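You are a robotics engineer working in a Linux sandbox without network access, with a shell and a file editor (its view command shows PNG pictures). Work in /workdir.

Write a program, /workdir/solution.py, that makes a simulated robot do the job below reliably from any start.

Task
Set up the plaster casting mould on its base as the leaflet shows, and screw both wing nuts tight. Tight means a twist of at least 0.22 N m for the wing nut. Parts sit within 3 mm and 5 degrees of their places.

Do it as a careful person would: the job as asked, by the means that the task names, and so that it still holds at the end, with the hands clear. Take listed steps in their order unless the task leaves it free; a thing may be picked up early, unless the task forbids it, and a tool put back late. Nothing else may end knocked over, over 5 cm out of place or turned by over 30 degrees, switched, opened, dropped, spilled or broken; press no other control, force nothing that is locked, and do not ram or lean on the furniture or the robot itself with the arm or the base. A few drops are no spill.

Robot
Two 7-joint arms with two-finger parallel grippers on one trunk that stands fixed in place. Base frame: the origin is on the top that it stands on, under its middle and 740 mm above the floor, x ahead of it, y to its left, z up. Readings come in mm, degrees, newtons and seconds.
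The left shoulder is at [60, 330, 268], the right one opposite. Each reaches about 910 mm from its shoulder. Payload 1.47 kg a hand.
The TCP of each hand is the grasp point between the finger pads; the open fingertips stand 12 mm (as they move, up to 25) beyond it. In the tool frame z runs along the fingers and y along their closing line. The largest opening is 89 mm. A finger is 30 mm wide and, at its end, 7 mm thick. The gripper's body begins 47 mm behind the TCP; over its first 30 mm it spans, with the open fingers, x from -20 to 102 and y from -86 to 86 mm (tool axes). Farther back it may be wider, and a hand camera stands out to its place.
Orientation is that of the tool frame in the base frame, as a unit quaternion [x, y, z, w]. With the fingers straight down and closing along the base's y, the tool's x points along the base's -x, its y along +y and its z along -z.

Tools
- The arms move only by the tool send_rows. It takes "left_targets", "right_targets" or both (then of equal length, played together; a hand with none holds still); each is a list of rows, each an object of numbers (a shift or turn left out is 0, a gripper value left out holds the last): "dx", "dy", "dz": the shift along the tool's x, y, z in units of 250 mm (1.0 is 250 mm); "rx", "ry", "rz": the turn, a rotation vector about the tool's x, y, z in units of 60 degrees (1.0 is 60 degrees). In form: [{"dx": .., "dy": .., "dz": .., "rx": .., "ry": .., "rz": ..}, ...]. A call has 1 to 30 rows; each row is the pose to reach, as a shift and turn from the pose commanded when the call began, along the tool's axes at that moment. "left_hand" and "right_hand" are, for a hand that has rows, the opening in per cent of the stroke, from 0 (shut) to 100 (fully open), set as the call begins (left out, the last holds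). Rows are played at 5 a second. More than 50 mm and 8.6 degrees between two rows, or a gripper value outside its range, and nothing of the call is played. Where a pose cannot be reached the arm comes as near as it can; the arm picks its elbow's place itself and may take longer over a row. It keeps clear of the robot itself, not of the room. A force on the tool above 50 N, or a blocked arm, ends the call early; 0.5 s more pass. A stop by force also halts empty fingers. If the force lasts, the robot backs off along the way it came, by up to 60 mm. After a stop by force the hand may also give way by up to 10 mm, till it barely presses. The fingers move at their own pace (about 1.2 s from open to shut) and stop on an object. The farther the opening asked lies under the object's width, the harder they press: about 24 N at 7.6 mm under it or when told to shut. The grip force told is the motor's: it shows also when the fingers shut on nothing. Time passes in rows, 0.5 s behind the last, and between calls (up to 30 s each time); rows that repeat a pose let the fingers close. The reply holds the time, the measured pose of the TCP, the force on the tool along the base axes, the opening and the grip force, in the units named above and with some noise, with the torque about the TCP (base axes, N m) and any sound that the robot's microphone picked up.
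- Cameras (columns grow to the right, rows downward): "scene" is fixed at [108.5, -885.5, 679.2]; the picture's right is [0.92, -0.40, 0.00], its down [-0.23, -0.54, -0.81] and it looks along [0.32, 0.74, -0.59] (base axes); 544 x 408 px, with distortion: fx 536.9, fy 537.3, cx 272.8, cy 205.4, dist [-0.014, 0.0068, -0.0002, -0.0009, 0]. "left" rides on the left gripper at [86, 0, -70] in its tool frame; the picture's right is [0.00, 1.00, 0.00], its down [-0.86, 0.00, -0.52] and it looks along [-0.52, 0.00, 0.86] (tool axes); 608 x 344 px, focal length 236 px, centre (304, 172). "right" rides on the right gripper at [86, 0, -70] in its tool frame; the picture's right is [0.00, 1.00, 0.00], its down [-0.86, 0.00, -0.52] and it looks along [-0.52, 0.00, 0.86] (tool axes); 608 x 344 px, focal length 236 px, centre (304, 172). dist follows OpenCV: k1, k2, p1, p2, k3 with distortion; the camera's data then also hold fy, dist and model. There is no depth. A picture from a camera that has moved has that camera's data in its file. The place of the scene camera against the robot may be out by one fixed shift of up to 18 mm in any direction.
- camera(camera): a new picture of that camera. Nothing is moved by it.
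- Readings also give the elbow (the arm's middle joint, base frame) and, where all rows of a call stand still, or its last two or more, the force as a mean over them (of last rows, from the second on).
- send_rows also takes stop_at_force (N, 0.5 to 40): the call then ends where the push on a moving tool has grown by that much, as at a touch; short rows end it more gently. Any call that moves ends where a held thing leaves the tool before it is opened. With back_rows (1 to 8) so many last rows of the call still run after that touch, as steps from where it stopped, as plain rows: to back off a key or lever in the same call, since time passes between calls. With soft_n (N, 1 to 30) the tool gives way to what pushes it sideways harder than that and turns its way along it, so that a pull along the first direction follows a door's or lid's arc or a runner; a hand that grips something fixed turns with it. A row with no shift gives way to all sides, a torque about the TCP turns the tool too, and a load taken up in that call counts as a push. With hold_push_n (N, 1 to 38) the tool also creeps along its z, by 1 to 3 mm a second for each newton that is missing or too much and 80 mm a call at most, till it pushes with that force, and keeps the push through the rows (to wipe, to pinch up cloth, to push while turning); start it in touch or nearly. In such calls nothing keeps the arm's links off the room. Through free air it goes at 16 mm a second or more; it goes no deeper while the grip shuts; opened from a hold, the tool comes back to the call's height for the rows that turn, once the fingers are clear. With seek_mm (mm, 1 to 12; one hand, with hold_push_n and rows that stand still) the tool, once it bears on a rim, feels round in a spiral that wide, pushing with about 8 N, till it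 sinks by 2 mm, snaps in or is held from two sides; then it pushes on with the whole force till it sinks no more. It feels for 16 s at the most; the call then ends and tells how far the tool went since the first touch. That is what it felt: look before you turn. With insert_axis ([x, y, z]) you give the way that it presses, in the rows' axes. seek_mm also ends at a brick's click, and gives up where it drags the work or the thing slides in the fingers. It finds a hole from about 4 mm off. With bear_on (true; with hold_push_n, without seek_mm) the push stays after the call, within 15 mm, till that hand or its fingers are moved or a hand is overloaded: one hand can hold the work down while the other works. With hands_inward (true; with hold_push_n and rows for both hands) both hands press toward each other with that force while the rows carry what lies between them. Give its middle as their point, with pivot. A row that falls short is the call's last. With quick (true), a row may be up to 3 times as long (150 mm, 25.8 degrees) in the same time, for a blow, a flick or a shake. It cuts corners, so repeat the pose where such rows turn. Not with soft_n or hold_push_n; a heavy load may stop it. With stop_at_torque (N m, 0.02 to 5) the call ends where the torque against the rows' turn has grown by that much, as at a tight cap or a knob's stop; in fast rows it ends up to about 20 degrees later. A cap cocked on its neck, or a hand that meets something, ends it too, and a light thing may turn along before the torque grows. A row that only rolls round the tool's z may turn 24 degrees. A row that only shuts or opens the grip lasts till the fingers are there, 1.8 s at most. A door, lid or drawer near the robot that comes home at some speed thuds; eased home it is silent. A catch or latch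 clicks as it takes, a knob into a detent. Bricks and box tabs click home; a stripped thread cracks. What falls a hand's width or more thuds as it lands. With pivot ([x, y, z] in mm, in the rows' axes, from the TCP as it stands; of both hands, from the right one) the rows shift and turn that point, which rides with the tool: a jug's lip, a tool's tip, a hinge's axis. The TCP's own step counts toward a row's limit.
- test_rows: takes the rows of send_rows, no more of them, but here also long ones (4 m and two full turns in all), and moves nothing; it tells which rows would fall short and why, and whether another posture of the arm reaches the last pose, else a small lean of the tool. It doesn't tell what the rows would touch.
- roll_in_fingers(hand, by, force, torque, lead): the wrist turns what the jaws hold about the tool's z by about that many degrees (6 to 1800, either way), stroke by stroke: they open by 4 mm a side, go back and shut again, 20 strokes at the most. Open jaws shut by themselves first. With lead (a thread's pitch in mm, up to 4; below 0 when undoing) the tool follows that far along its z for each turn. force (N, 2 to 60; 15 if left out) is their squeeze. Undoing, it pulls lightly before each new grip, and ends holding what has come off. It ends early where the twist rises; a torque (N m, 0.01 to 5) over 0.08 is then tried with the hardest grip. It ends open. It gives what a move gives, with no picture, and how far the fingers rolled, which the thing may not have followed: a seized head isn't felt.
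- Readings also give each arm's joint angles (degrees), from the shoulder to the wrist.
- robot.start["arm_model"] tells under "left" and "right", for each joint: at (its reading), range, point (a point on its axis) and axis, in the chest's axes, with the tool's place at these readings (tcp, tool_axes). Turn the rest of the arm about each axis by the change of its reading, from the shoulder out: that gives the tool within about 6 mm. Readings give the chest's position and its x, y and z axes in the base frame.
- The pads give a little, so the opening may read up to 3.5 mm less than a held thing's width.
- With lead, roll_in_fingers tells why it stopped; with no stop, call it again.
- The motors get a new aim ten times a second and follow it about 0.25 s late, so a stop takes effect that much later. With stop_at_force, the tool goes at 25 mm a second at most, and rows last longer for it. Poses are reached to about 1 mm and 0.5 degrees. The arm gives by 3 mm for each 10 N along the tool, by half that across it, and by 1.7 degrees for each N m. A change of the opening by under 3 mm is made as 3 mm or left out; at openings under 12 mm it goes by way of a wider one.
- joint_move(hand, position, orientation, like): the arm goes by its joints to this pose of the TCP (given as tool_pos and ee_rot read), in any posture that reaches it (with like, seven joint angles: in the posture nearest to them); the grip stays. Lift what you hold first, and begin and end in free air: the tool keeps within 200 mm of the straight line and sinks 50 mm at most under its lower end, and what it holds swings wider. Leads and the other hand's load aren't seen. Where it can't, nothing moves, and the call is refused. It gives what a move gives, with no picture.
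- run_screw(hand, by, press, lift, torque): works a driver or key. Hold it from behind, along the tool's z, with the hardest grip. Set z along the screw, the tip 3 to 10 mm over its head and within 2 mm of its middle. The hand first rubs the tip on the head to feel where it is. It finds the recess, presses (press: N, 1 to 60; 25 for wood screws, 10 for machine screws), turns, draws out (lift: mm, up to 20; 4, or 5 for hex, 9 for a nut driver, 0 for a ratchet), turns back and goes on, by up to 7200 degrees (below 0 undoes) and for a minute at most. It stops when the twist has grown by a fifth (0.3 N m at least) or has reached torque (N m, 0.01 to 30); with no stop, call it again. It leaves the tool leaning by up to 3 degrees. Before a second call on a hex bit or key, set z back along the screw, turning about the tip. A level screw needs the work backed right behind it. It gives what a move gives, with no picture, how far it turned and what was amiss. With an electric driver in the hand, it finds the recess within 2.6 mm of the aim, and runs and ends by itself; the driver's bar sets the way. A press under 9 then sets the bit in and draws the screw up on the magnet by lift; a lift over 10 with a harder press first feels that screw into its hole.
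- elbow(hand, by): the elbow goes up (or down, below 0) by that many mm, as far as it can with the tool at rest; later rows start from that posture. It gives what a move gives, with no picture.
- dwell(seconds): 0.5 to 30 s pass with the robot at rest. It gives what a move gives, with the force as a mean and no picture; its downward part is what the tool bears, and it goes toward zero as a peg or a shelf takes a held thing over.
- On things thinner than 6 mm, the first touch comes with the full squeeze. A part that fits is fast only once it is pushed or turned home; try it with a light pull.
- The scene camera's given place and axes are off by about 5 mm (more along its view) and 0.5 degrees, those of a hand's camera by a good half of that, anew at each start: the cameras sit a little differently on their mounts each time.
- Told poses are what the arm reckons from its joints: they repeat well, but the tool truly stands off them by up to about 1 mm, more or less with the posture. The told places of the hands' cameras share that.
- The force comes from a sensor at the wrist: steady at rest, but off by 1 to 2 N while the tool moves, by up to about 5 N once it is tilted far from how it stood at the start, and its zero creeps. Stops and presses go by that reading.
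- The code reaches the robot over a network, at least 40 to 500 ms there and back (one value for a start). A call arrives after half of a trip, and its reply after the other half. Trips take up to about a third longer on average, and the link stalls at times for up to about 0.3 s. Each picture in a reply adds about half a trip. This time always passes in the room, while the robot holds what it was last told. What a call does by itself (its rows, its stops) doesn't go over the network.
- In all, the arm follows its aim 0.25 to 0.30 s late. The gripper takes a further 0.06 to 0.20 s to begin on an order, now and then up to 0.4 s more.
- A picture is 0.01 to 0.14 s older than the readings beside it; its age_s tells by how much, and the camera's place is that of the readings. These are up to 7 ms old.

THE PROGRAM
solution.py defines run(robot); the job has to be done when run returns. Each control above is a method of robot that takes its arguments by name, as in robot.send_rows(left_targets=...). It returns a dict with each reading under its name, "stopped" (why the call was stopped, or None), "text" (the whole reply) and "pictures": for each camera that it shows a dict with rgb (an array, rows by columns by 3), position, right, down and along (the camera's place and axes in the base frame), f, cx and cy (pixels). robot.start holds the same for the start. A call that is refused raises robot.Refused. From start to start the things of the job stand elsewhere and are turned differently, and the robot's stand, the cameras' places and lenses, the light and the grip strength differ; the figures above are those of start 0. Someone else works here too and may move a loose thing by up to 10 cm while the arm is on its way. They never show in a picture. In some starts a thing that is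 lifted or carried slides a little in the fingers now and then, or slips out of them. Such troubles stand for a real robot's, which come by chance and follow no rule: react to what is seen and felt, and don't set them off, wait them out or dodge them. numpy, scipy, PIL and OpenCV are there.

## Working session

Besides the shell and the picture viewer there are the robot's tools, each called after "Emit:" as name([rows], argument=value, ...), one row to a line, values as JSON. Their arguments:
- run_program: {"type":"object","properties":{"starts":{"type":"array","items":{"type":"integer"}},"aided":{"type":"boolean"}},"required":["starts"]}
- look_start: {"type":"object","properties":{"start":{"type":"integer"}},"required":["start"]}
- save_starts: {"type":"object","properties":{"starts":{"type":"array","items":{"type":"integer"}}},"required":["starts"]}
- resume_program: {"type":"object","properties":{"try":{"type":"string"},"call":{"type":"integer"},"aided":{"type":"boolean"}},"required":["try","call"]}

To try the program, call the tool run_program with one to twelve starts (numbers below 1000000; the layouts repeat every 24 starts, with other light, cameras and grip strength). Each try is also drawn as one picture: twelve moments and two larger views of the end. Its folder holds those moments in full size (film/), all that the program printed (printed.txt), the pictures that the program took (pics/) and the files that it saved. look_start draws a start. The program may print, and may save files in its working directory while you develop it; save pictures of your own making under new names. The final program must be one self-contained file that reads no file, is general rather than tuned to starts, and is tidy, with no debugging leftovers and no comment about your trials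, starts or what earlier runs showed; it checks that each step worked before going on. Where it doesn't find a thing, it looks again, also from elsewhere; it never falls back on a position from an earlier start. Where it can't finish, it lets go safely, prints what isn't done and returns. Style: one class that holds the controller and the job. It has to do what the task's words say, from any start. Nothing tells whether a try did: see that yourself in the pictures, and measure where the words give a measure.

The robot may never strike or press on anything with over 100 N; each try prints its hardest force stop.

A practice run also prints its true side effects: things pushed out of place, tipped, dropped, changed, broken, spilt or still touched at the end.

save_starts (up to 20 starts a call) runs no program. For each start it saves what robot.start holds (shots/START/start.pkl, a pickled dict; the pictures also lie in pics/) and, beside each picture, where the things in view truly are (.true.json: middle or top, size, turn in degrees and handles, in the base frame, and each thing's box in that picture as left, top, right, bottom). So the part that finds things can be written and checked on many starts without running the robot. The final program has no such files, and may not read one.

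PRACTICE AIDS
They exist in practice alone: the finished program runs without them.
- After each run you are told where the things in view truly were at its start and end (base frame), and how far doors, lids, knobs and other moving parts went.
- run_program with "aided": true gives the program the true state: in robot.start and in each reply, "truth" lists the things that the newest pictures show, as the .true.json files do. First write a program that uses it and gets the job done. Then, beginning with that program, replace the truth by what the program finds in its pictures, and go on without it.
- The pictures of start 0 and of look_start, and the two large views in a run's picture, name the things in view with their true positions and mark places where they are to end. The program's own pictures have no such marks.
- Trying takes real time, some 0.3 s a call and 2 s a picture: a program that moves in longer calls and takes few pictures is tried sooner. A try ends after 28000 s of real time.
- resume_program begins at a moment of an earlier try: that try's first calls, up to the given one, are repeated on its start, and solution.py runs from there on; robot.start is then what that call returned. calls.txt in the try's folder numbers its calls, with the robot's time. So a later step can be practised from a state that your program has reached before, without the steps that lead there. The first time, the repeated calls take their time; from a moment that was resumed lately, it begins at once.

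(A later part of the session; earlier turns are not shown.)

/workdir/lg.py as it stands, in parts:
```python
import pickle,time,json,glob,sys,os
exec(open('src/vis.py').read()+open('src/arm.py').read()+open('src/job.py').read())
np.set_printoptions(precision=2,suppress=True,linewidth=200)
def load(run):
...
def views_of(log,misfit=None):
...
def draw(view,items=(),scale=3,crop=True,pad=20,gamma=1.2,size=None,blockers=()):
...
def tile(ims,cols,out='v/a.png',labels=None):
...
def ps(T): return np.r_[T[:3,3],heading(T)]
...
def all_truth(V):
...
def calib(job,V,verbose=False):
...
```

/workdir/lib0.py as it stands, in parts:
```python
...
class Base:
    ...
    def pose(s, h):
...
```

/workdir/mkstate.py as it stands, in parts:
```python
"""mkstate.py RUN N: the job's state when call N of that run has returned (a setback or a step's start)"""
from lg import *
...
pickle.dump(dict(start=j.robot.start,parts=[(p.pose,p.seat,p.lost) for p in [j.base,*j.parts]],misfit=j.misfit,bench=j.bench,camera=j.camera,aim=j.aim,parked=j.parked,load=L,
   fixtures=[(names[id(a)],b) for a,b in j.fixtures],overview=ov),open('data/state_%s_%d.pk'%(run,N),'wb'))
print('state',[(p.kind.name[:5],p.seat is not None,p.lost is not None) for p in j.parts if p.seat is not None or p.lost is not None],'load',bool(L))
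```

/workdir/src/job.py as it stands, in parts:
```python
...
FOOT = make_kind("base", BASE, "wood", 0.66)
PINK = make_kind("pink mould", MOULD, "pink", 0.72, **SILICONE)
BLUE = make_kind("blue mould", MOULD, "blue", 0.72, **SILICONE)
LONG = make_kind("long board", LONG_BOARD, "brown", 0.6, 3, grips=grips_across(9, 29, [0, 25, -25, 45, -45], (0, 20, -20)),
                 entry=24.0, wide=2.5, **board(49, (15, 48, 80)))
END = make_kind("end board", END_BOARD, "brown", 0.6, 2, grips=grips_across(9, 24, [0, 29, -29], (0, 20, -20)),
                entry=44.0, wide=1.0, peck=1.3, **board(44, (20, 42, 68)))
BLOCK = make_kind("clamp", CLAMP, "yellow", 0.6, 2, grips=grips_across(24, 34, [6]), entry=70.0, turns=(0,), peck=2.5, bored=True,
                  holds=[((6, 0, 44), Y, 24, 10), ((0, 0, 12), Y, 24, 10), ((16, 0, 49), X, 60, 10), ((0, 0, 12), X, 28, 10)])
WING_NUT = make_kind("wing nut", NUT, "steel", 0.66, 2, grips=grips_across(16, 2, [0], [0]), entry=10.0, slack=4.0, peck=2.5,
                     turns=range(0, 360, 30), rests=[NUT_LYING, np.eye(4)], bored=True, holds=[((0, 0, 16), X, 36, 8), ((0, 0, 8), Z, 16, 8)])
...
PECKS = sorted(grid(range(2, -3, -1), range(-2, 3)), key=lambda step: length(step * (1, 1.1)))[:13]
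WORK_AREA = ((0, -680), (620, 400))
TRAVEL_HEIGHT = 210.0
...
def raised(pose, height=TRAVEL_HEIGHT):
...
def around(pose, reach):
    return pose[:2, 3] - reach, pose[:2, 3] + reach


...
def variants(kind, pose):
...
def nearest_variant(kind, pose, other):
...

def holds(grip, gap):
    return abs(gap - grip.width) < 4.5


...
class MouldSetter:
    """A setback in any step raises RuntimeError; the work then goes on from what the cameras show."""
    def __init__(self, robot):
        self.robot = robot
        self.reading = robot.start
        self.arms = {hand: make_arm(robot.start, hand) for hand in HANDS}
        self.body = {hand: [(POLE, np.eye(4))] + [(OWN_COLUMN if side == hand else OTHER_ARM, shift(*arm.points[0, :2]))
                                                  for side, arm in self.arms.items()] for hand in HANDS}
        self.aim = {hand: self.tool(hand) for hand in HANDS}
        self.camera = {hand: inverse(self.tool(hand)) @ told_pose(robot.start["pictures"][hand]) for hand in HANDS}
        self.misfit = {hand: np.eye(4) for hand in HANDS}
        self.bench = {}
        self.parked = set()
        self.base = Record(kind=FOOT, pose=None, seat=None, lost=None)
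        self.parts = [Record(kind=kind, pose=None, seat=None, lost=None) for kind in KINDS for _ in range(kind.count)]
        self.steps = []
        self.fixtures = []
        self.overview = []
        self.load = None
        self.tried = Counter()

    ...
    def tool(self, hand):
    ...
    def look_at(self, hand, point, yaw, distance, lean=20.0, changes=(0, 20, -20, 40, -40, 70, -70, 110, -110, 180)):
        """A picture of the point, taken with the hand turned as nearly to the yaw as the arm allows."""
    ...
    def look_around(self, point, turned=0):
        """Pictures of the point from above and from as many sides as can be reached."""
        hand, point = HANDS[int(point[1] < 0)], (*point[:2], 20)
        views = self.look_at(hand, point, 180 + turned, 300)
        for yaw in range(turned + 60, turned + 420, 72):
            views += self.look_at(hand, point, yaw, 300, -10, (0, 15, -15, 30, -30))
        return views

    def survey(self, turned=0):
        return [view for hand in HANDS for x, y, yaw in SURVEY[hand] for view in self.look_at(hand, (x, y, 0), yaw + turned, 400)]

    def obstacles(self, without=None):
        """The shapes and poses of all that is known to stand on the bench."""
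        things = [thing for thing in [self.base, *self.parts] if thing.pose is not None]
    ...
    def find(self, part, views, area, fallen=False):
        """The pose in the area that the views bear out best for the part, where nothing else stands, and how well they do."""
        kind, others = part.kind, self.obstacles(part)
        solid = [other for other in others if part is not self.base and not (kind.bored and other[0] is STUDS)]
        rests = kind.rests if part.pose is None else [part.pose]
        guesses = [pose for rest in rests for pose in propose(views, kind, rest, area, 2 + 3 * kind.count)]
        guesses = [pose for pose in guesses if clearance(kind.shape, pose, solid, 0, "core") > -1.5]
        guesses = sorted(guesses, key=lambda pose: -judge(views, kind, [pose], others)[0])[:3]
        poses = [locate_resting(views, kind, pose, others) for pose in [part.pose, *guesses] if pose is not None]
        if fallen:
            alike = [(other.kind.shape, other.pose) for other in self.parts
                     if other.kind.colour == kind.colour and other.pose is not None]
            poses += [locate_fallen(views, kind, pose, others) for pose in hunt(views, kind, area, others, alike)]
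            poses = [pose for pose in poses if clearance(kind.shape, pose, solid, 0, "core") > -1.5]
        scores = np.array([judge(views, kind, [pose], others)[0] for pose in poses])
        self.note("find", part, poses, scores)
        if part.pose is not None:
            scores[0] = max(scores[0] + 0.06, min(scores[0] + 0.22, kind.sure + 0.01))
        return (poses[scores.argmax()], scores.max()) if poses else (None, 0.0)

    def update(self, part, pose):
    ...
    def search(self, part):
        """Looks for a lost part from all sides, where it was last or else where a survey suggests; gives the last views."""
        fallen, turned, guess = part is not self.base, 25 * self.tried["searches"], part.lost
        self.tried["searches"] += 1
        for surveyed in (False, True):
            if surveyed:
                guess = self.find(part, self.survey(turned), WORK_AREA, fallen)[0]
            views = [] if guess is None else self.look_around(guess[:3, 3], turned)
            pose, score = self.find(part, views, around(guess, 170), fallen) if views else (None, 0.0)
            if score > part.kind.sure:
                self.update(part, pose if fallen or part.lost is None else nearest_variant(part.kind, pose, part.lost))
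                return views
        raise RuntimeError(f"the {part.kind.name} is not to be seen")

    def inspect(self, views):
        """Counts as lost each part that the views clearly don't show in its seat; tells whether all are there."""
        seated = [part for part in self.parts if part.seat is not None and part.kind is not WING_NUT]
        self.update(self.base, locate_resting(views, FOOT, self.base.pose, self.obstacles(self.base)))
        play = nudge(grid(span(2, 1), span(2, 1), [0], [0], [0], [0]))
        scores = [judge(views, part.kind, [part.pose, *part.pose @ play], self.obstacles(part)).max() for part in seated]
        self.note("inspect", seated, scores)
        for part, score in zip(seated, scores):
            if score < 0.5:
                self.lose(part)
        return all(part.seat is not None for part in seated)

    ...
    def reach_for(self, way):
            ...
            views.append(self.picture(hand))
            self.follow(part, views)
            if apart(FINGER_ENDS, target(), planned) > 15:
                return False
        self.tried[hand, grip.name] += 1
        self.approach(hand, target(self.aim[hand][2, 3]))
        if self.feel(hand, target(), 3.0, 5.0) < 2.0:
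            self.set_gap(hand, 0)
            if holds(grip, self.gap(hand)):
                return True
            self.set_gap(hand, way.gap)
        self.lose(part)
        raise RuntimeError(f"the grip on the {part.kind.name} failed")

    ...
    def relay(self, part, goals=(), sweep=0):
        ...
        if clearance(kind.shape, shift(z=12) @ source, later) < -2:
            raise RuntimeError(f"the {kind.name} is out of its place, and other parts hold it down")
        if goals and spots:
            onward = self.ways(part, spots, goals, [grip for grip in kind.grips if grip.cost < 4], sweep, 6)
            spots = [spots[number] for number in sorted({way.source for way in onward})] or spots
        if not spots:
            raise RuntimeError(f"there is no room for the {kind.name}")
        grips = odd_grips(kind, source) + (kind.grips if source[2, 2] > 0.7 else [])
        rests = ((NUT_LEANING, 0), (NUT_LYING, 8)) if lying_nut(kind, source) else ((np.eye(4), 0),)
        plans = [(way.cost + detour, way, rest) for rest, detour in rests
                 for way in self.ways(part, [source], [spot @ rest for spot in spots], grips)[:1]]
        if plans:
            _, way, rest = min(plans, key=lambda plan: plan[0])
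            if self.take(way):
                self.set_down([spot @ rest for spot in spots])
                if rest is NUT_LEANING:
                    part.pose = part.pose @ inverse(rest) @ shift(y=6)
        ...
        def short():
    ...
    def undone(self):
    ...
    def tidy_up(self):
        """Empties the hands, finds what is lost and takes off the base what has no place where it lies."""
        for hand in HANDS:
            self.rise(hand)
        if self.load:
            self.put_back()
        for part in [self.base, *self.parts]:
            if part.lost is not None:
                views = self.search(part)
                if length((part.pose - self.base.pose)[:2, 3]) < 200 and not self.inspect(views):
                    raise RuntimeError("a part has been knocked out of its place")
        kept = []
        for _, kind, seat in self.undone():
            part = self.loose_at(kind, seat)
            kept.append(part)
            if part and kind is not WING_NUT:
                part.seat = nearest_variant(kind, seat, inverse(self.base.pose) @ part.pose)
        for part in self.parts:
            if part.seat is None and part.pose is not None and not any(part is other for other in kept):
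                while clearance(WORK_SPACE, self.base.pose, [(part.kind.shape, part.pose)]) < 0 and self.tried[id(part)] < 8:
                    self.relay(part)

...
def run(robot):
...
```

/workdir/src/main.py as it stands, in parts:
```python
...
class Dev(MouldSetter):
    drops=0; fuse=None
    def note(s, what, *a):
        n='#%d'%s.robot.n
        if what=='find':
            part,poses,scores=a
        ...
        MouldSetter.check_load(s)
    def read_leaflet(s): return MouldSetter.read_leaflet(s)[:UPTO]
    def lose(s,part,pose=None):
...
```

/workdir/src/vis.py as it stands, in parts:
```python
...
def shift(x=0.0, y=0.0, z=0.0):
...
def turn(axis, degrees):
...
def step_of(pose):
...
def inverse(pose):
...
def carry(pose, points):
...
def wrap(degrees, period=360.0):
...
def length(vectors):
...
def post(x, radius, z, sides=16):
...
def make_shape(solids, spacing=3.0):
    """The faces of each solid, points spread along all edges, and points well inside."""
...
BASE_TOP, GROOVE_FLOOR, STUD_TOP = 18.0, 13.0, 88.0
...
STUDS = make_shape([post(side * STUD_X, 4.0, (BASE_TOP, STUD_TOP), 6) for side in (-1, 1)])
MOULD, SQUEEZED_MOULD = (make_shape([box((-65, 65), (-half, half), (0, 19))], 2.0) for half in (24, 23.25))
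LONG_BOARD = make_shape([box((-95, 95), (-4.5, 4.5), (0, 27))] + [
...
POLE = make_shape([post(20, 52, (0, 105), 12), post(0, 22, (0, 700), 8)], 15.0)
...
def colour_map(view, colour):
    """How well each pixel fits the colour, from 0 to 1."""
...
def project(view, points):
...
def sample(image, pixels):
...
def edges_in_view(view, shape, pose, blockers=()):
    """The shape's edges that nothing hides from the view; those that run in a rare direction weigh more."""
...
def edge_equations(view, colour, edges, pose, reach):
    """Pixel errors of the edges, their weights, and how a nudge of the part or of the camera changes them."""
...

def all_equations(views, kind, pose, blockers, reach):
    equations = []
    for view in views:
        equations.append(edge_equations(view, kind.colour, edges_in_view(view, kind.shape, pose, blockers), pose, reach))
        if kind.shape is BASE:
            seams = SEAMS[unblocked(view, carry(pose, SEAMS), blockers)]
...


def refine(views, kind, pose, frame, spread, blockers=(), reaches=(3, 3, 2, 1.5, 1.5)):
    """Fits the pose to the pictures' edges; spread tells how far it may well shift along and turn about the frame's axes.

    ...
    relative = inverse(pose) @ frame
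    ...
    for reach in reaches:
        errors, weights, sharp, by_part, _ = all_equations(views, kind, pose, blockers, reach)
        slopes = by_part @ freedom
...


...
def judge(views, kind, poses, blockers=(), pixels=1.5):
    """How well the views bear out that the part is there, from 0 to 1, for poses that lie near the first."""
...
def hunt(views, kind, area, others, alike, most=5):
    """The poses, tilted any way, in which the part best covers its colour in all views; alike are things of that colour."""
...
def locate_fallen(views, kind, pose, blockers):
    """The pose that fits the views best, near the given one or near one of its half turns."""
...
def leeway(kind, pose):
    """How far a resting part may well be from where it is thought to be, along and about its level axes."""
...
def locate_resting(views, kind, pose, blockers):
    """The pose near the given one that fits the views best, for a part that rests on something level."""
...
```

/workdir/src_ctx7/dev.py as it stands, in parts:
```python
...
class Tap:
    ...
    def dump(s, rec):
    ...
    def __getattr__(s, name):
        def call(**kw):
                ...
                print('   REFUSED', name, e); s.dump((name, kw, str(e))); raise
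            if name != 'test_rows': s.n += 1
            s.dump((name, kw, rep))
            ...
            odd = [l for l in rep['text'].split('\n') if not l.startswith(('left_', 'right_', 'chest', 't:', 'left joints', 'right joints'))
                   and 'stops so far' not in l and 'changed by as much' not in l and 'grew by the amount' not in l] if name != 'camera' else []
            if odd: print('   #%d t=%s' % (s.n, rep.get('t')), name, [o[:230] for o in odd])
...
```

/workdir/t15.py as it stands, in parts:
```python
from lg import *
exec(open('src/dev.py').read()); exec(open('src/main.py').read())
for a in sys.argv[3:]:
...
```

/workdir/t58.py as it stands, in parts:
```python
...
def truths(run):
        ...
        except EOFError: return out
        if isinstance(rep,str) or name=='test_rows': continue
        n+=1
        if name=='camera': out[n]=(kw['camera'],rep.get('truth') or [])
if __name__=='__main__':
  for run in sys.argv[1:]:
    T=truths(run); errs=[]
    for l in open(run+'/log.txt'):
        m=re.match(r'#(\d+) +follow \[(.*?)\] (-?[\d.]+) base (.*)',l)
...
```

```bash
cd /workdir && sed -i 's/^def holds(grip, gap)/def grip_holds(grip, gap)/; s/if holds(grip, /if grip_holds(grip, /' src/job.py && head -8 runs/032_start14/calls.txt | cut -c1-100; (timeout 550 python t9.py 14 16 4 6 0 1 2 3 5 7 8 9 > /tmp/a.txt 2>&1 &) ; timeout 550 python t9.py 10 11 12 13 15 17 18 19 20 21 22 23 > /tmp/b.txt 2>&1; sleep 20; cat /tmp/a.txt /tmp/b.txt | sed -E 's/\| l[LR].*\| c([LR]) (x[-0-9]+ t[0-9]+ c[0-9]+) \| c/... c\1 \2 | c/' | cut -c1-200
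```

```text
1 3.6 s joint_move
2 7.8 s joint_move
3 7.9 s test_rows
4 7.9 s test_rows
5 8.0 s test_rows
6 8.1 s test_rows
7 8.1 s test_rows
8 8.2 s test_rows
14: bR x0 t0 c5 | pL x0 t0 c12 ... cR x6 t0 c6 | cR x6 t0 c6 | ~wR x9 t32 c19 | z8 ~wL x5 t1 c5 | z4 11s
16: bR x0 t0 c5 | pL x0 t0 c12 ... cR x6 t0 c6 | cR x6 t0 c6 | ~wL x-6 t0 c5 | z4 8s
4: bL x0 t20 c11 | pL x0 t0 c12 ... cR x6 t0 c6 | cR x6 t0 c6 | ~wL x-16 t0 c5 | z4 ~wL x-1 t0 c5 | z4 11s
6: bR x0 t0 c5 | pR x0 t0 c12 ... cR x6 t0 c6 | cR x6 t20 c10 | ~wL x4 t5 c5 | z4 ~wL x-9 t1 c5 | z4 12s
0: bL x0 t0 c9 | pL x0 t0 c12 ... cR x6 t0 c6 | cR x6 t0 c6 | ~wL x15 t1 c5 | z4 ~wR x15 t1 c10 | z8 10s
1: bL x0 t0 c7 | pL x0 t0 c12 ... cR x6 t0 c8 | cR x6 t0 c6 | ~wR x4 t2 c5 | z4 ~wL x-14 t1 c5 | z4 8s
2: bL x0 t0 c5 | pL x-25 t0 c15 ... cR x6 t0 c6 | cR x6 t0 c6 | ~wR x-15 t0 c5 | z4 ~wL x-6 t0 c6 | z4 7s
3: bR x-25 t0 c9 | pR x0 t0 c12 ... cR x6 t0 c6 | cR x6 t20 c11 | ~wL x9 t2 c5 | z4 ~wL x-16 t2 c5 | z4 10s
5: bL x0 t0 c6 | pL x0 t0 c13 ... cR x6 t0 c9 | cR x6 t0 c6 | ~wR x-8 t4 c7 | z4 ~wL x6 t0 c5 | z8 10s
7: bR x0 t0 c5 | pR x-25 t0 c16 ... cR x6 t0 c6 | cR x6 t0 c8 | ~wR x-13 t0 c12 | z4 ~wL x7 t0 c5 | z4 10s
8: bR x0 t0 c5 | pR x0 t0 c15 ... cR x6 t0 c6 | cR x6 t0 c6 | ~wL x-11 t0 c6 | z4 ~wR x-13 t2 c5 | z4 10s
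9: bL x0 t20 c10 | pL x0 t0 c12 ... cR x6 t0 c6 | cR x6 t0 c7 | ~wL x16 t0 c5 | z4 ~wL x-12 t0 c5 | z4 11s
10: bR x0 t0 c6 | pR x0 t0 c16 ... cR x6 t0 c6 | cR x6 t0 c6 | ~wL x-14 t0 c5 | z4 ~wR x14 t2 c5 | z4 12s
11: bR x0 t0 c5 | pL x0 t0 c12 ... cR x6 t0 c6 | cR x6 t0 c6 | ~wL x-16 t0 c5 | z4 ~wL x-3 t0 c5 | z4 12s
12: bR x0 t0 c5 | pL x0 t0 c13 ... cR x6 t0 c6 | cR x6 t0 c7 | ~wL x5 t0 c8 | z4 ~wL x13 t0 c5 | z4 11s
13: bR x0 t0 c6 ... cR x6 t0 c6 | cR x6 t0 c6 | ~wL x6 t0 c5 | z4 ~wL x4 t0 c5 | z4 6s
15: bR x25 t0 c10 | pR x0 t0 c12 ... cR x6 t0 c8 | cR x6 t0 c6 | ~wR x10 t1 c5 | z4 ~wR x8 t3 c5 | z8 8s
17: bR x0 t0 c6 | pR x0 t20 c17 ... cR x6 t0 c6 | cR x6 t0 c6 | ~wR x3 t1 c5 | z4 ~wR x12 t7 c5 | z4 10s
18: bL x-25 t0 c13 | pL x0 t0 c12 ... cR x6 t0 c7 | cR x6 t0 c6 | ~wR x9 t6 c5 | z4 ~wR x-15 t7 c5 | z4 11s
19: bL x0 t0 c10 | pL x0 t0 c12 ... cR x6 t0 c6 | cR x6 t0 c6 | ~wL x5 t5 c5 | z4 ~wL x2 t4 c5 | z4 9s
20: bR x0 t0 c8 | pR x0 t0 c12 ... cR x6 t0 c6 | cR x6 t0 c8 | ~wR x12 t1 c5 | z4 ~wR x12 t2 c11 | z4 11s
21: bR x0 t0 c5 | pL x0 t0 c12 ... cR x6 t0 c6 | cR x6 t0 c8 | ~wL x-13 t0 c5 | z4 ~wL x-15 t0 c9 | z4 9s
22: bR x-25 t0 c10 | pL x0 t0 c12 ... cR x6 t20 c10 | cR x6 t0 c6 | ~wR x15 t1 c5 | z4 ~wR x-9 t6 c5 | z4 11s
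23: bL x0 t0 c5 | pL x0 t0 c12 ... cR x6 t0 c6 | cR x6 t0 c6 | ~wL x-16 t0 c5 | z4 ~wL x-3 t0 c5 | z4 11s
```

```bash
cd /workdir && sed -i 's/(NUT_LYING, 8))/(NUT_LYING, 14))/' src/job.py && sed -i "s/            if name != 'test_rows': s.n += 1/            s.n += 1/; s/if name != 'camera' else \[\]/if name not in ('camera','test_rows') else []/" src/dev.py && sed -i "s/ or name=='test_rows'//" t58.py && cat > t61.py <<'E'
"""t61.py RUN N a b : state at call N; views a..b; search for the lost part and inspect"""
from lg import *
import subprocess
def restore(run,N):
    fn='data/state_%s_%d.pk'%(run,N)
    if not os.path.exists(fn): subprocess.run(['python','mkstate.py',run,str(N)])
    d=pickle.load(open(fn,'rb')); log=load(run); job,V=views_of(log,d['misfit'])
    for p,(p.pose,p.seat,p.lost) in zip([job.base,*job.parts],d['parts']): pass
    job.misfit,job.bench=d['misfit'],d['bench']; job.fixtures=[(globals()[a],b) for a,b in d['fixtures']]; job.overview=[Record(maps={},**v) for v in d['overview']]
    return job,V
if __name__=='__main__':
    job,V=restore(sys.argv[1],int(sys.argv[2])); W=[v for v in V if int(sys.argv[3])<=v.n<=int(sys.argv[4])]
    job.note=lambda what,*a: print(what,np.array(a[-1]),[ps(p).round(1) for p in a[1]] if what=='find' else '')
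    for p in job.parts:
        if p.lost is not None:
            t=time.time(); job.find(p,W,around(p.lost,170),True); print(time.time()-t)
    print('base',ps(job.base.pose)); job.inspect(W); print('base',ps(job.base.pose))
    for p in job.parts:
        if p.lost is not None and p.kind is WING_NUT:
            t=time.time(); job.find(p,W,around(p.lost,170),True); print(time.time()-t)
E
(timeout 560 python t61.py 031_start126 405 406 417 > /tmp/a.txt 2>&1 &); timeout 560 python t61.py 031_start111 567 568 579 > /tmp/b.txt 2>&1; sleep 5; cat /tmp/a.txt /tmp/b.txt | sed 's/array//g' | cut -c1-420
```

```text
state [('pink ', True, False), ('blue ', True, False), ('long ', True, False), ('long ', True, False), ('long ', True, False), ('end b', True, False), ('end b', True, False), ('clamp', True, False), ('clamp', True, False), ('wing ', True, False), ('wing ', False, True)] load False
```

```bash
cd /workdir && ps aux | grep -E "python" | grep -v grep | cut -c1-150; free -m | head -2; ls -la data/state_031*; cat /tmp/a.txt | cut -c1-100; echo; cat /tmp/b.txt | cut -c1-100
```

```text
               total        used        free      shared  buff/cache   available
Mem:            3984         271        3811          13          53        3713
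-rw-r--r-- 1 agent agent 57200175 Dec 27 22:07 data/state_031_start126_405.pk
state [('pink ', True, False), ('blue ', True, False), ('long ', True, False), ('long ', True, False
```

```bash
cd /workdir && rm -f data/state_0[0-2]*.pk && python - <<'E'
p='src/main.py'; s=open(p).read()
def rep(a,b):
    global s
    assert s.count(a)==1,(s.count(a),a)
    s=s.replace(a,b)
rep('''    def read_leaflet(s)''','''    def save(s):
        names={id(v):k for k,v in globals().items() if k.isupper() and isinstance(v,Record)}
        L=s.load and {**vars(s.load),'part':[i for i,p in enumerate(s.parts) if p is s.load.part][0]}
        _pk.dump((s.robot.n,dict(parts=[(p.pose,p.seat,p.lost) for p in [s.base,*s.parts]],misfit=s.misfit,bench=s.bench,camera=s.camera,aim=s.aim,
            parked=s.parked,load=L,fixtures=[(names[id(a)],b) for a,b in s.fixtures])),open('states.pk','ab'))
    def tidy_up(s):
        s.save(); MouldSetter.tidy_up(s)
    def fetch(s,*a):
        s.save(); MouldSetter.fetch(s,*a)
    def inspect(s,v):
        s.save(); return MouldSetter.inspect(s,v)
    def fault(s,name,p):
        hit=name not in s.faults and s.rng.random()<p*FAULT_P
        if hit: s.faults+=(name,); print('#%d'%s.robot.n,'INJECTED',name)
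        return hit
    def roll_back(s,hand,goal):
        MouldSetter.roll_back(s,hand,goal)
        if s.fault('loose',0.08): s.lose([p for p in s.parts if p.kind is WING_NUT and p.seat is None and p.pose is not None and p.pose[2,3]>60][0]); raise RuntimeError('injected loose')
    def press_home(s,*a):
        if s.fault('insert',0.15): raise RuntimeError('injected insert')
        return MouldSetter.press_home(s,*a)
    def confirm(s,hand,part,seat):
        if s.fault('confirm',0.15): s.lose(part,s.base.pose@seat); raise RuntimeError('injected confirm')
        return MouldSetter.confirm(s,hand,part,seat)
    def read_leaflet(s)''')
rep("drops=0; fuse=None","drops=0; fuse=None; faults=()")
open(p,'w').write(s)
E
cat > mkstate.py <<'E'
"""mkstate.py RUN N: state saved at call N of that run, for resume_program; no N lists them"""
from lg import *
def states(run):
    f=open('runs/%s/states.pk'%run,'rb'); out={}
    while True:
        try: n,d=pickle.load(f); out.setdefault(n,d)
        except EOFError: return out
def restore(run,N,log=None):
    d=states(run)[N]; job,V=views_of(log or load(run),d['misfit'])
    for p,(p.pose,p.seat,p.lost) in zip([job.base,*job.parts],d['parts']): pass
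    job.misfit,job.bench,job.parked=d['misfit'],d['bench'],d['parked']; job.fixtures=[(globals()[a],b) for a,b in d['fixtures']]; job.overview=V[:6]
    job.steps=job.read_leaflet() if job.base.pose is not None else []
    return job,V
if __name__=='__main__':
    run=sys.argv[1]
    if len(sys.argv)<3: print(list(states(run))); sys.exit()
    from t48 import short
    N=int(sys.argv[2]); log=short('runs/'+run,60); job,V=restore(run,N,log)
    pickle.dump(dict(states(run)[N],start=log[0][2],overview=[{k:v for k,v in vars(v).items() if k!='maps'} for v in job.overview]),open('data/state_%s_%d.pk'%(run,N),'wb'))
E
export OMP_NUM_THREADS=1 OPENBLAS_NUM_THREADS=1; time timeout 500 python t61.py 031_start126 405 406 417 2>&1 | sed 's/array//g' | cut -c1-420
```

```text
find [0.46 0.44 0.39 0.48 0.48 0.46 0.47 0.51] [([-48. , -24.2,   8. , 132.3]), ([ -42.4,   21.1,    8. , -175.2]), ([ 10.4,  -1.4,  -0. , 136.5]), ([-23.3,  14.8,  27.2,  21.5]), ([ -34.6,   15.8,   18.3, -101.3]), ([ 39.1,  27.6,  38.9, -35.9]), ([-21.8,  27.6,  17. , 112.5]), ([-28.7,  21.8,  18.5,  40.8])]
9.94885540008545
base [225.76 -50.17   0.29 158.38]
inspect [0.52 0.74 0.74 0.78 0.83 0.7  0.77 0.78 0.83] 
base [216.58 -45.     0.26 156.9 ]
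find [0.46 0.44 0.39 0.46 0.49 0.39 0.52 0.51] [([-48. , -24.2,   8. , 132.3]), ([ -42.4,   21.1,    8. , -175.2]), ([ 10.4,  -1.4,  -0. , 136.5]), ([ 39.1,  27.6,  38.7, 142.9]), ([ -39.1,   22.6,   17.9, -108.4]), ([  22.8,  -30.4,   44.7, -159.4]), ([-44.4,  23.7,  14.7, -93.4]), ([-44.5,  22.5,  15.8,  94.1])]
9.960033893585205
real	0m34.544s
user	0m29.934s
sys	0m3.860s
```

```bash
cd /workdir && cat > t62.py <<'E'
"""final inspection of finished runs, state from the truth"""
from lg import *
import re
def tail_views(run,n):
    log=load(run); cams=[i for i,r in enumerate(log) if r[0]=='camera']
    num=np.cumsum([not isinstance(r[2],str) for r in log])-1
    keep=set(cams[:12])|set([i for i in cams if num[i]<=n][-6:])
    job,V=views_of([r for i,r in enumerate(log) if r[0]!='camera' or i in keep]); calib(job,V); return job,V[12:]
if __name__=='__main__':
  for run in sys.argv[1:]:
    n=int(re.findall(r'#(\d+) INSPECT',open(run+'/log.txt').read())[-1]); job,V=tail_views(run,n)
    job.base.pose=[p for k,p in all_truth(V) if k=='base'][0]
    for p,(_,k,seat) in zip(sorted(job.parts,key=lambda p:p.kind is not BLUE),job.read_leaflet()): p.seat=seat if k is not WING_NUT else raised(seat,72)
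    job.update(job.base,job.base.pose); job.note=lambda w,*a: print(run[5:],np.array(a[1]),[sum(len(edges_in_view(v,p.kind.shape,p.pose,job.obstacles(p))[0]) for v in V) for p in a[0]]); job.inspect(V)
E
export OMP_NUM_THREADS=1 OPENBLAS_NUM_THREADS=1; timeout 550 python t62.py runs/028_start1{03,11,13,24,26} runs/031_start1{46,48,55}
```

```text
028_start103 [0.77 0.75 0.85 0.75 0.78 0.74 0.76 0.8  0.78] [46, 47, 426, 1141, 1057, 710, 821, 660, 683]
028_start111 [0.91 0.87 0.86 0.82 0.79 0.74 0.8  0.38 0.82] [46, 43, 465, 1125, 1125, 840, 796, 652, 677]
028_start113 [0.86 0.82 0.86 0.77 0.81 0.79 0.78 0.79 0.81] [46, 44, 420, 1154, 1041, 718, 820, 720, 692]
028_start124 [0.88 0.85 0.88 0.78 0.79 0.75 0.77 0.79 0.81] [46, 45, 458, 1129, 1120, 740, 829, 657, 630]
028_start126 [0.9  0.86 0.84 0.74 0.73 0.68 0.71 0.77 0.32] [45, 44, 523, 1154, 1078, 710, 816, 673, 649]
031_start146 [0.77 0.84 0.87 0.73 0.79 0.71 0.77 0.77 0.8 ] [45, 44, 434, 1140, 1105, 751, 841, 665, 659]
031_start148 [0.87 0.86 0.88 0.78 0.79 0.76 0.75 0.81 0.81] [45, 45, 507, 1144, 1121, 720, 841, 658, 638]
031_start155 [0.75 0.85 0.88 0.8  0.81 0.77 0.79 0.84 0.82] [45, 46, 428, 1120, 1133, 778, 823, 635, 622]
```

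```bash
cd /workdir && python - <<'E'
p='src/job.py'; s=open(p).read()
def rep(a,b):
    global s
    assert s.count(a)==1,(s.count(a),a)
    s=s.replace(a,b)
rep('''            poses += [locate_fallen(views, kind, pose, others) for pose in hunt(views, kind, area, others, alike)]
''','''            seats = [pose for _, other, seat in self.undone() if other is kind for pose in variants(kind, self.base.pose @ seat)]
            seats = sorted(seats, key=lambda pose: -judge(views, kind, [pose], others, 3)[0])[:2]
            poses += [locate_fallen(views, kind, pose, others) for pose in seats + hunt(views, kind, area, others, alike)]
''')
rep('''        """Pictures of the point from above and from as many sides as can be reached."""
''','''        """Pictures of the point from above and from as many sides as can be reached; a base nearby is located anew."""
''')
rep('''            views += self.look_at(hand, point, yaw, 300, -10, (0, 15, -15, 30, -30))
        return views
''','''            views += self.look_at(hand, point, yaw, 300, -10, (0, 15, -15, 30, -30))
        if views and self.near_base(point):
            self.update(self.base, locate_resting(views, FOOT, self.base.pose, self.obstacles(self.base)))
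        return views

    def near_base(self, point):
        return self.base.pose is not None and length(point[:2] - self.base.pose[:2, 3]) < 200
''')
rep('''        """Counts as lost each part that the views clearly don't show in its seat; tells whether all are there."""
        seated = [part for part in self.parts if part.seat is not None and part.kind is not WING_NUT]
        self.update(self.base, locate_resting(views, FOOT, self.base.pose, self.obstacles(self.base)))
''','''        """Counts as lost each board and clamp that the views don't show in its seat; tells whether all are there."""
        seated = [part for part in self.parts if part.seat is not None and part.kind in (LONG, END, BLOCK) and views]
''')
rep("if length((part.pose - self.base.pose)[:2, 3]) < 200 and not self.inspect(views):","if self.near_base(part.pose[:3, 3]) and not self.inspect(views):")
open(p,'w').write(s)
p='t61.py'; s=open(p).read()
rep("    for p in job.parts:\n        if p.lost is not None:\n","    job.steps=job.read_leaflet(); job.update(job.base,locate_resting(W,FOOT,job.base.pose,job.obstacles(job.base)))\n    for p in job.parts:\n        if p.lost is not None:\n")
s=s[:s.index("    print('base',ps(job.base.pose)); job.inspect")]
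open(p,'w').write(s)
E
export OMP_NUM_THREADS=1 OPENBLAS_NUM_THREADS=1; time timeout 500 python t61.py 031_start126 405 406 417 2>&1 | sed 's/array//g' | cut -c1-420; python t53.py 031_start126 406 417 "wing nut" 2>&1 | tail -3; cat t53.py
```

```text
find [0.46 0.44 0.39 0.69 0.69 0.46 0.49 0.39 0.52 0.51] [([-48. , -24.2,   8. , 132.3]), ([ -42.4,   21.1,    8. , -175.2]), ([ 10.4,  -1.4,  -0. , 136.5]), ([ 113.7,   -0.6,   77.7, -138.4]), ([ 113.7,   -0.6,   77.7, -138.4]), ([ 39.1,  27.6,  38.7, 142.9]), ([ -39.1,   22.6,   17.9, -108.4]), ([  22.8,  -30.4,   44.7, -159.4]), ([-44.4,  23.7,  14.7, -93.4]), ([-44.5,  22.5,  15.8,  94.1])]
12.928383350372314
[('wing nut', [319.0, -88.0, 82.0], 171.0, 0, [72.0, 92.0]), ('wing nut', [113.0, 0.0, 88.0], 42.0, 0, [78.0, 98.0])]
from t48 import *
run=sys.argv[1]; a,b=map(int,sys.argv[2:4])
job,V=views_of(short('runs/'+run,b+30)); calib(job,V)
W=[v for v in V if a<=v.n<=b]
print([ (t['name'],t['centre'],t['yaw'],t['tilt'],t['foot_top_z']) for t in W[0].truth if sys.argv[4] in t['name']])
tile([draw(v,crop=False,scale=1.25,gamma=1.4) for v in W[:4]],2)
real	0m27.698s
user	0m23.417s
sys	0m3.950s
```

```bash
cd /workdir && python - <<'E'
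p='src/job.py'; s=open(p).read()
def rep(a,b):
    global s
    assert s.count(a)==1,(s.count(a),a)
    s=s.replace(a,b)
rep("    return pose[:2, 3] - reach, pose[:2, 3] + reach","    return np.clip([pose[:2, 3] - reach, pose[:2, 3] + reach], *WORK_AREA)")
rep("WORK_AREA = ((0, -680), (620, 400))","WORK_AREA = ((-20, -680), (620, 400))")
rep("        kind, others = part.kind, self.obstacles(part)\n        solid","        kind, others = part.kind, [*self.obstacles(part), (POLE, np.eye(4))]\n        solid")
rep("            if score > part.kind.sure:\n                self.update(part, pose if","            if score > part.kind.sure - min(turned / 1200, 0.08):\n                self.update(part, pose if")
open(p,'w').write(s)
E
cat > t63.py <<'E'
from t48 import *
job,V=views_of(short('runs/031_start148',50)); calib(job,V); ims=[]
PEG=make_shape([np.vstack([post(0,4,(18,22.5),12),post(0,2.6,(25,),12)])],1.5)
for v in V[6:12]+V[-2:]:
    tb=[p for n,p in all_truth([v]) if n=='base']
    if not tb: continue
    tb=refine([v],FOOT,tb[0],tb[0],(10,10,.1,.05,.05,10),[(STUDS,tb[0])])[0]
    for x,y in ((40,29),(-40,-29),(40,-29)):
        P=tb@shift(x,y)
        if len(edges_in_view(v,PEG,P)[0])>8: ims+=[draw(v,[(PEG,P)],pad=6,size=(160,160),gamma=1)]; px=project(v,carry(P,[[0,0,23]]))[None]; print([round(float(sample(t,px)[0,0]),2) for t in v.tones],sample(colour_map(v,'yellow'),px),end=' ')
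tile(ims[:18],6)
E
python t63.py | cut -c1-600
```

```text
[0.3, -0.49, -0.33, 1.4] [[1.]] [0.06, 0.14, 0.17, 2.16] [[0.]] [0.34, -0.55, -0.39, 1.04] [[1.]] [0.33, -0.49, -0.32, 1.24] [[0.93]] [0.26, -0.42, -0.29, 2.12] [[1.]] [0.33, -0.44, -0.27, 1.18] [[0.34]] [0.36, -0.57, -0.4, 0.93] [[0.82]] [0.03, 0.01, 0.02, 2.16] [[0.]] [0.31, -0.5, -0.35, 1.16] [[0.54]] [0.31, -0.52, -0.37, 1.38] [[1.]] [0.04, -0.07, -0.05, 2.16] [[0.]] [0.35, -0.56, -0.38, 1.07] [[0.79]] [0.32, -0.49, -0.33, 1.3] [[1.]] [0.24, -0.44, -0.32, 2.15] [[1.]] [0.33, -0.53, -0.37, 1.12] [[0.88]] [0.34, -0.56, -0.39, 1.11] [[0.96]] [0.03, 0.05, 0.07, 2.16] [[0.]] [0.32, -0.52, -0.36
```

View /workdir/v/a.png

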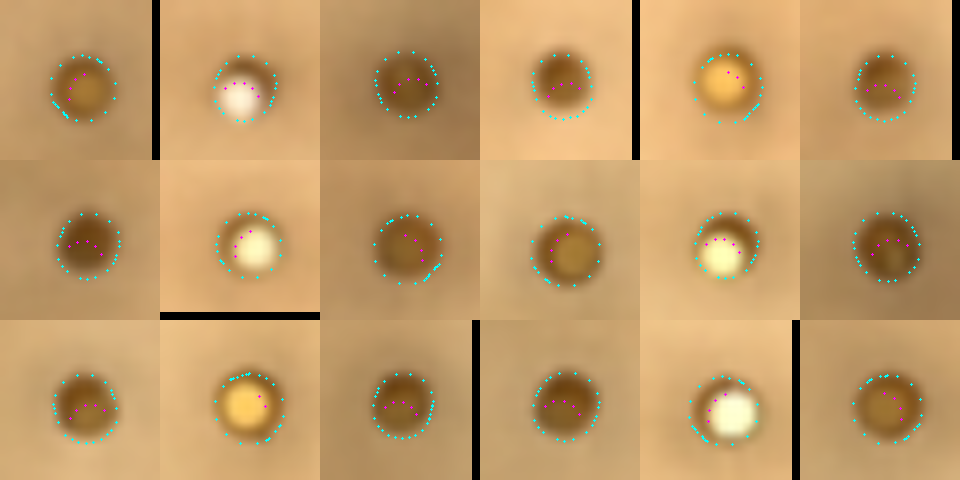

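```bash
cd /workdir && python - <<'E'
p='src/vis.py'; s=open(p).read()
def rep(a,b):
    global s
    assert s.count(a)==1,(s.count(a),a)
    s=s.replace(a,b)
rep('''def all_equations(views, kind, pose, blockers, reach):
    equations = []
    for view in views:
        equations.append(edge_equations(view, kind.colour, edges_in_view(view, kind.shape, pose, blockers), pose, reach))
''','''def all_equations(views, kind, pose, blockers, reach, riders=()):
    """The equations for the part's edges and for those of its riders, which are shapes with a colour and a seat on it."""
    equations = []
    for view in views:
        equations.append(edge_equations(view, kind.colour, edges_in_view(view, kind.shape, pose, blockers), pose, reach))
        for shape, colour, seat in riders:
            hiders = [other for other in blockers if other[0] is not shape or length((other[1] - pose @ seat)[:3, 3]) > 20]
            points, across, *more = edges_in_view(view, shape, pose @ seat, hiders)
            equations.append(edge_equations(view, colour, (carry(seat, points), across @ seat[:3, :3].T, *more), pose, reach))
''')
rep("def refine(views, kind, pose, frame, spread, blockers=(), reaches=(3, 3, 2, 1.5, 1.5)):","def refine(views, kind, pose, frame, spread, blockers=(), reaches=(3, 3, 2, 1.5, 1.5), riders=()):")
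rep("by_part, _ = all_equations(views, kind, pose, blockers, reach)","by_part, _ = all_equations(views, kind, pose, blockers, reach, riders)")
rep("MOULD, SQUEEZED_MOULD =","PEG = make_shape([np.vstack([post(0, 4.0, (0, 4.5), 12), post(0, 2.6, (7,), 12)])])\nMOULD, SQUEEZED_MOULD =")
open(p,'w').write(s)
E
cat > t64.py <<'E'
"""base estimates during insertions: as logged, with pegs, with riders"""
from lg import *
import re
K={'pink':PINK,'blue':BLUE,'long':LONG,'end':END,'clamp':BLOCK,'nut':WING_NUT}
out=[]
for run in sys.argv[1:]:
    L=open(run+'/log.txt').read(); held=set(map(int,re.findall(r'#(\d+) held',L)))
    est={int(m[0]):np.array(m[1].split(),float) for m in re.findall(r'#(\d+) +follow \[(.*?)\] -?[\d.]+ base',L) if int(m[0]) in held}
    log=load(run); num=np.cumsum([not isinstance(r[2],str) for r in log])-1; cams=[i for i,r in enumerate(log) if r[0]=='camera']
    pairs=[n for n in est if n-2 in est and n-4 not in est and n<300]
    keep=set(cams[:12])|{i for i in cams if num[i] in pairs or num[i]+2 in pairs}; order=[num[i] for i in sorted(keep)]
    job,V=views_of([r for i,r in enumerate(log) if r[0]!='camera' or i in keep]); del log; calib(job,V); V=dict(zip(order,V))
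    for n in pairs:
        W=[V[n-2],V[n]]; T=all_truth(W[:1]); tb=[p for k,p in all_truth(W) if k=='base']
        if not tb: continue
        tb=tb[0]; p0=shift(*est[n][:3])@turn(Z,est[n][3]); tb=nearest_variant(FOOT,tb,p0); bl=[(STUDS,p0)]; riders=[]; seen=[]; kind=None
        for v in W:
            near=min([(k,p) for k,p in all_truth([v]) if k in K],key=lambda t:length(t[1][:3,3]-v.tool[:3,3])); v.blockers.append((K[near[0]].shape,near[1])); kind=near[0]; seen.append(near[1])
        job.base.pose=p0; xs=[]
        for k,p in all_truth(W):
            if k in K and not any(np.allclose(p,q) for q in seen):
                rel=inverse(tb)@p; seats=[s for _,kk,s in job.read_leaflet() if kk is K[k] and length((s-rel)[:3,3])<6]
                if seats and not any(np.allclose(seats[0],r[2]) for r in riders): riders.append((K[k].shape,K[k].colour,seats[0])); bl.append((K[k].shape,p0@seats[0]))
        pegs=[(PEG,'yellow',shift(x,y,BASE_TOP)) for x in (-40,40) for y in (-29,29)]
        res=[p0]+[refine(W,FOOT,p0,p0,leeway(FOOT,p0),bl,(5,4,3,2,1.5),r)[0] for r in (pegs,pegs+riders)]
        e=[step_of(inverse(tb)@r)[:2] for r in res]; out.append((run[5:],n,kind,len(riders),e))
pickle.dump(out,open('/tmp/t64_%s.pk'%sys.argv[1][-3:],'wb'))
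E
export OMP_NUM_THREADS=1 OPENBLAS_NUM_THREADS=1; rm -f /tmp/t64_*; (timeout 550 python t64.py runs/031_start1{10,11,12,46} runs/028_start1{03,13} 2>&1 | tail -3 &) ; timeout 550 python t64.py runs/031_start1{48,53,55,26} runs/028_start1{24,11} 2>&1 | tail -3; sleep 30
cat > t65.py <<'E'
import pickle,glob,numpy as np
R=sum([pickle.load(open(f,'rb')) for f in glob.glob('/tmp/t64_*')],[])
for k in ('blue','pink','long','end','clamp','nut'):
    E=np.array([r[4] for r in R if r[2]==k])
    if len(E): print(k,len(E),'rms x',np.sqrt((E[:,:,0]**2).mean(0)).round(2),'max x',abs(E[:,:,0]).max(0).round(1),'rms y',np.sqrt((E[:,:,1]**2).mean(0)).round(2),'max y',abs(E[:,:,1]).max(0).round(1))
E
python t65.py
```

```text
blue 13 rms x [1.59 1.31 1.31] max x [3.  2.6 2.6] rms y [0.64 0.64 0.64] max y [1.5 1.5 1.5]
pink 12 rms x [1.65 1.45 1.54] max x [3.1 3.1 3. ] rms y [0.99 0.86 1.07] max y [2.  1.8 2.2]
long 37 rms x [1.13 1.01 1.02] max x [3.  2.7 2.8] rms y [0.82 0.82 0.85] max y [1.9 2.  1.8]
end 24 rms x [0.63 0.62 0.74] max x [1.4 1.5 1.6] rms y [0.89 0.83 0.63] max y [2.  2.  1.5]
clamp 20 rms x [0.66 0.62 0.73] max x [1.4 1.3 2. ] rms y [0.38 0.37 0.53] max y [1.  0.9 1.2]
nut 9 rms x [0.66 0.66 0.81] max x [1.2 1.2 1.4] rms y [0.73 0.73 0.64] max y [1.6 1.5 1.2]
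```

```bash
cd /workdir && git status 2>/dev/null | head -1; cp src_ctx7/vis.py /tmp/vis7.py; grep -n -A32 "TAKE pink" runs/031_start148/log.txt | grep -E "TAKE|peck|firm|wig|CONF|held" | cut -c1-100 | head -22; python - <<'E'
from t58 import *
for run,a,b,name in (('runs/031_start148',56,110,'pink'),('runs/031_start111',40,82,'blue')):
    T=truths(run)
    for n,(h,tr) in T.items():
        if a<=n<=b:
            B=[t for t in tr if t['name']=='mould base']; P=[t for t in tr if name in t['name']]
            if B and P: print(run[-3:],n,h,(turn(Z,-B[0]['yaw'])[:3,:3]@(np.array(P[0]['centre'])-B[0]['centre'])).round(1),wrap(P[0]['yaw']-B[0]['yaw'],180),P[0]['tilt'])
print(PECKS)
E
```

```text
23:TAKE pink mould left grip [  0.  -0.  31.   0.  -0. 180.] gap 69 cost 12.3 #52
26-#64 held [ 0.2 -0.  -0.5  0.  -0.1 -0.1]
28-#66 held [ 0.1  0.  -0.3  0.  -0.   0.1]
30-#68 peck short 4.7 [0.4, 0.7, 0.8]
31-#70 held [ 0.  -0.  -0.1  0.   0.   0. ]
33-#72 peck short 6.5 [0.4, 0.0, 1.1]
34-#74 held [-0.  0.  0.  0.  0. -0.]
36-#76 peck short 5.6 [0.1, -1.3, 0.0]
37-#78 held [ 0. -0. -0. -0.  0. -0.]
39-#80 peck short 4.6 [0.3, 1.2, 0.7]
40-#82 held [-0. -0.  0. -0.  0. -0.]
42-#84 peck short 6.7 [0.4, 0.4, 0.9]
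43-#86 held [ 0.  -0.  -0.1  0.  -0.   0. ]
45-#88 peck short 6.4 [0.3, 0.3, 0.6]
46-#90 held [-0.   0.   0.1 -0.   0.   0. ]
48-#92 peck short 6.6 [0.3, 0.3, 0.8]
49-#94 held [-0.  0.  0.  0. -0. -0.]
51-#96 peck short 4.0 [0.0, -0.2, 0.8]
53-#100 CONFIRM pink mould [ 1.5  0.3  1.1  0.  -0.2 -0.2] q0.69 t 225.7
54-TAKE long board left grip [-0.  0. 54.  0. -0.  0.] gap 31 cost 6.3 #100
148 56 left [ 26.3 204.4 -34. ] -9.0 0
148 58 left [ 26.3 204.4 -34. ] -9.0 0
148 64 left [  0.7 -27.6 144. ] -1.0 0
148 66 left [ -0.  -28.9  15. ] -1.0 0
148 70 left [ -0.  -28.9  -2. ] -1.0 0
148 74 left [  1.4 -30.6  -2. ] 0.0 0
148 78 left [  1.7 -27.4  -3. ] 0.0 0
148 82 left [ -0.  -28.9  -2. ] 0.0 0
148 86 left [  3.1 -29.1  -2. ] 0.0 0
148 90 left [ -0.7 -30.1  -2. ] 0.0 0
148 94 left [  3.4 -30.1  -2. ] 0.0 0
148 100 left [ -0.  -28.9 -16. ] 0.0 0
148 104 left [ -0.  -28.9 -16. ] 0.0 0
148 106 left [ -0.  -28.9 -16. ] 0.0 0
111 44 left [  2.5  28.9 151. ] 1.0 0
111 46 left [-2.5 28.2 15. ] 1.0 0
111 50 left [-3.5 29.2 -3. ] 1.0 0
111 54 left [-3.4 30.2 -2. ] 1.0 0
111 58 left [-3.6 27.2 -3. ] 1.0 0
111 62 left [-1.5 28.1 -3. ] 1.0 0
111 66 left [-6.5 28.4 -2. ] 0.0 0
111 70 left [-1.4 31.1 -2. ] 1.0 0
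111 74 left [-5.4 30.3 -3. ] 1.0 0
111 80 left [ -0.9  30.1 -16. ] 0.0 0
[array([0, 0]), array([1, 0]), array([-1,  0]), array([ 0, -1]), array([0, 1]), array([ 1, -1]), array([1, 1]), array([-1, -1]), array([-1,  1]), array([2, 0]), array([-2,  0]), array([ 0, -2]), array([0, 2])]
```

```bash
cd /workdir && cat > t63.py <<'E'
from t48 import *
job,V=views_of(short('runs/031_start111',52)); calib(job,V); ims=[]
for v in V[9:12]+V[-3:]:
    tb=[p for n,p in all_truth([v]) if n=='base'][0]; print(v.n,v.hand,ps(v.tool).round(),ps(tb),end=': ')
    for x,y in ((40,29),(-40,29),(-40,-29),(40,-29)):
        P=tb@shift(x,y,18); k=Record(shape=PEG,colour='yellow')
        if len(edges_in_view(v,PEG,P)[0])>8:
            q,s=refine([v],k,P,P,(5,5,.01,.01,.01,.01),(),(6,5,4,3,2)); print((x,y),project(v,P[None,:3,3]).round()[0],(q-P)[:2,3].round(1),'%.2f'%s,end=' | ')
    print()
E
python t63.py | cut -c1-300
```

```text
26 left [ 218. -123.  170.  -87.] [ 222. -137.    0. -177.]: (40, 29) [339. 113.] [-1.1  0.8] 0.21 | (-40, 29) [257. 112.] [ 1.6 -0. ] 0.50 | (-40, -29) [260. 168.] [1.1 0.4] 0.51 | (40, -29) [336. 169.] [ 0.8 -0.6] 0.44 | 
29 left [ 205. -141.  170.    3.] [ 222. -137.    0. -177.]: (40, 29) [325. 176.] [ 1.2 -0.3] 0.28 | (-40, 29) [328.  98.] [ 2.  -0.3] 0.48 | (-40, -29) [267.  98.] [1.  0.1] 0.41 | (40, -29) [271. 176.] [ 1.2 -0.7] 0.34 | 
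32 left [ 223. -155.  170.   94.] [ 222. -137.    0. -177.]: (40, 29) [263. 165.] [ 2.3 -0.9] 0.43 | (-40, 29) [338. 165.] [ 2.7 -0.1] 0.45 | (-40, -29) [342. 109.] [2.3 0. ] 0.51 | (40, -29) [259. 108.] [-0.1  0.2] 0.22 | 
44 left [ 247. -164.  211. -176.] [ 222. -137.    0. -177.]: (40, 29) [301.  55.] [-3.7 -0.9] 0.25 | (-40, 29) [301. 131.] [1.6 1. ] 0.10 | (-40, -29) [350. 132.] [ 0.5 -1.4] 0.06 | (40, -29) [359.  56.] [0.6 0.5] 0.07 | 
46 left [ 251. -163.   75. -176.] [ 222. -137.    0. -177.]: (40, 29) [296.  71.] [0.5 0. ] 0.08 | (-40, 29) [297. 200.] [3.2 0.2] 0.13 | (-40, -29) [384. 201.] [0.9 0.9] 0.41 | (40, -29) [413.  72.] [0.7 0.4] 0.52 | 
50 left [ 252. -164.   57. -176.] [ 222. -137.    0. -177.]: (40, 29) [297.  76.] [ 0.8 -0.3] 0.12 | (-40, 29) [298. 218.] [0.3 0.5] 0.13 | (-40, -29) [394. 218.] [0.7 0.7] 0.38 | (40, -29) [433.  77.] [0.6 0.2] 0.46 | 
```

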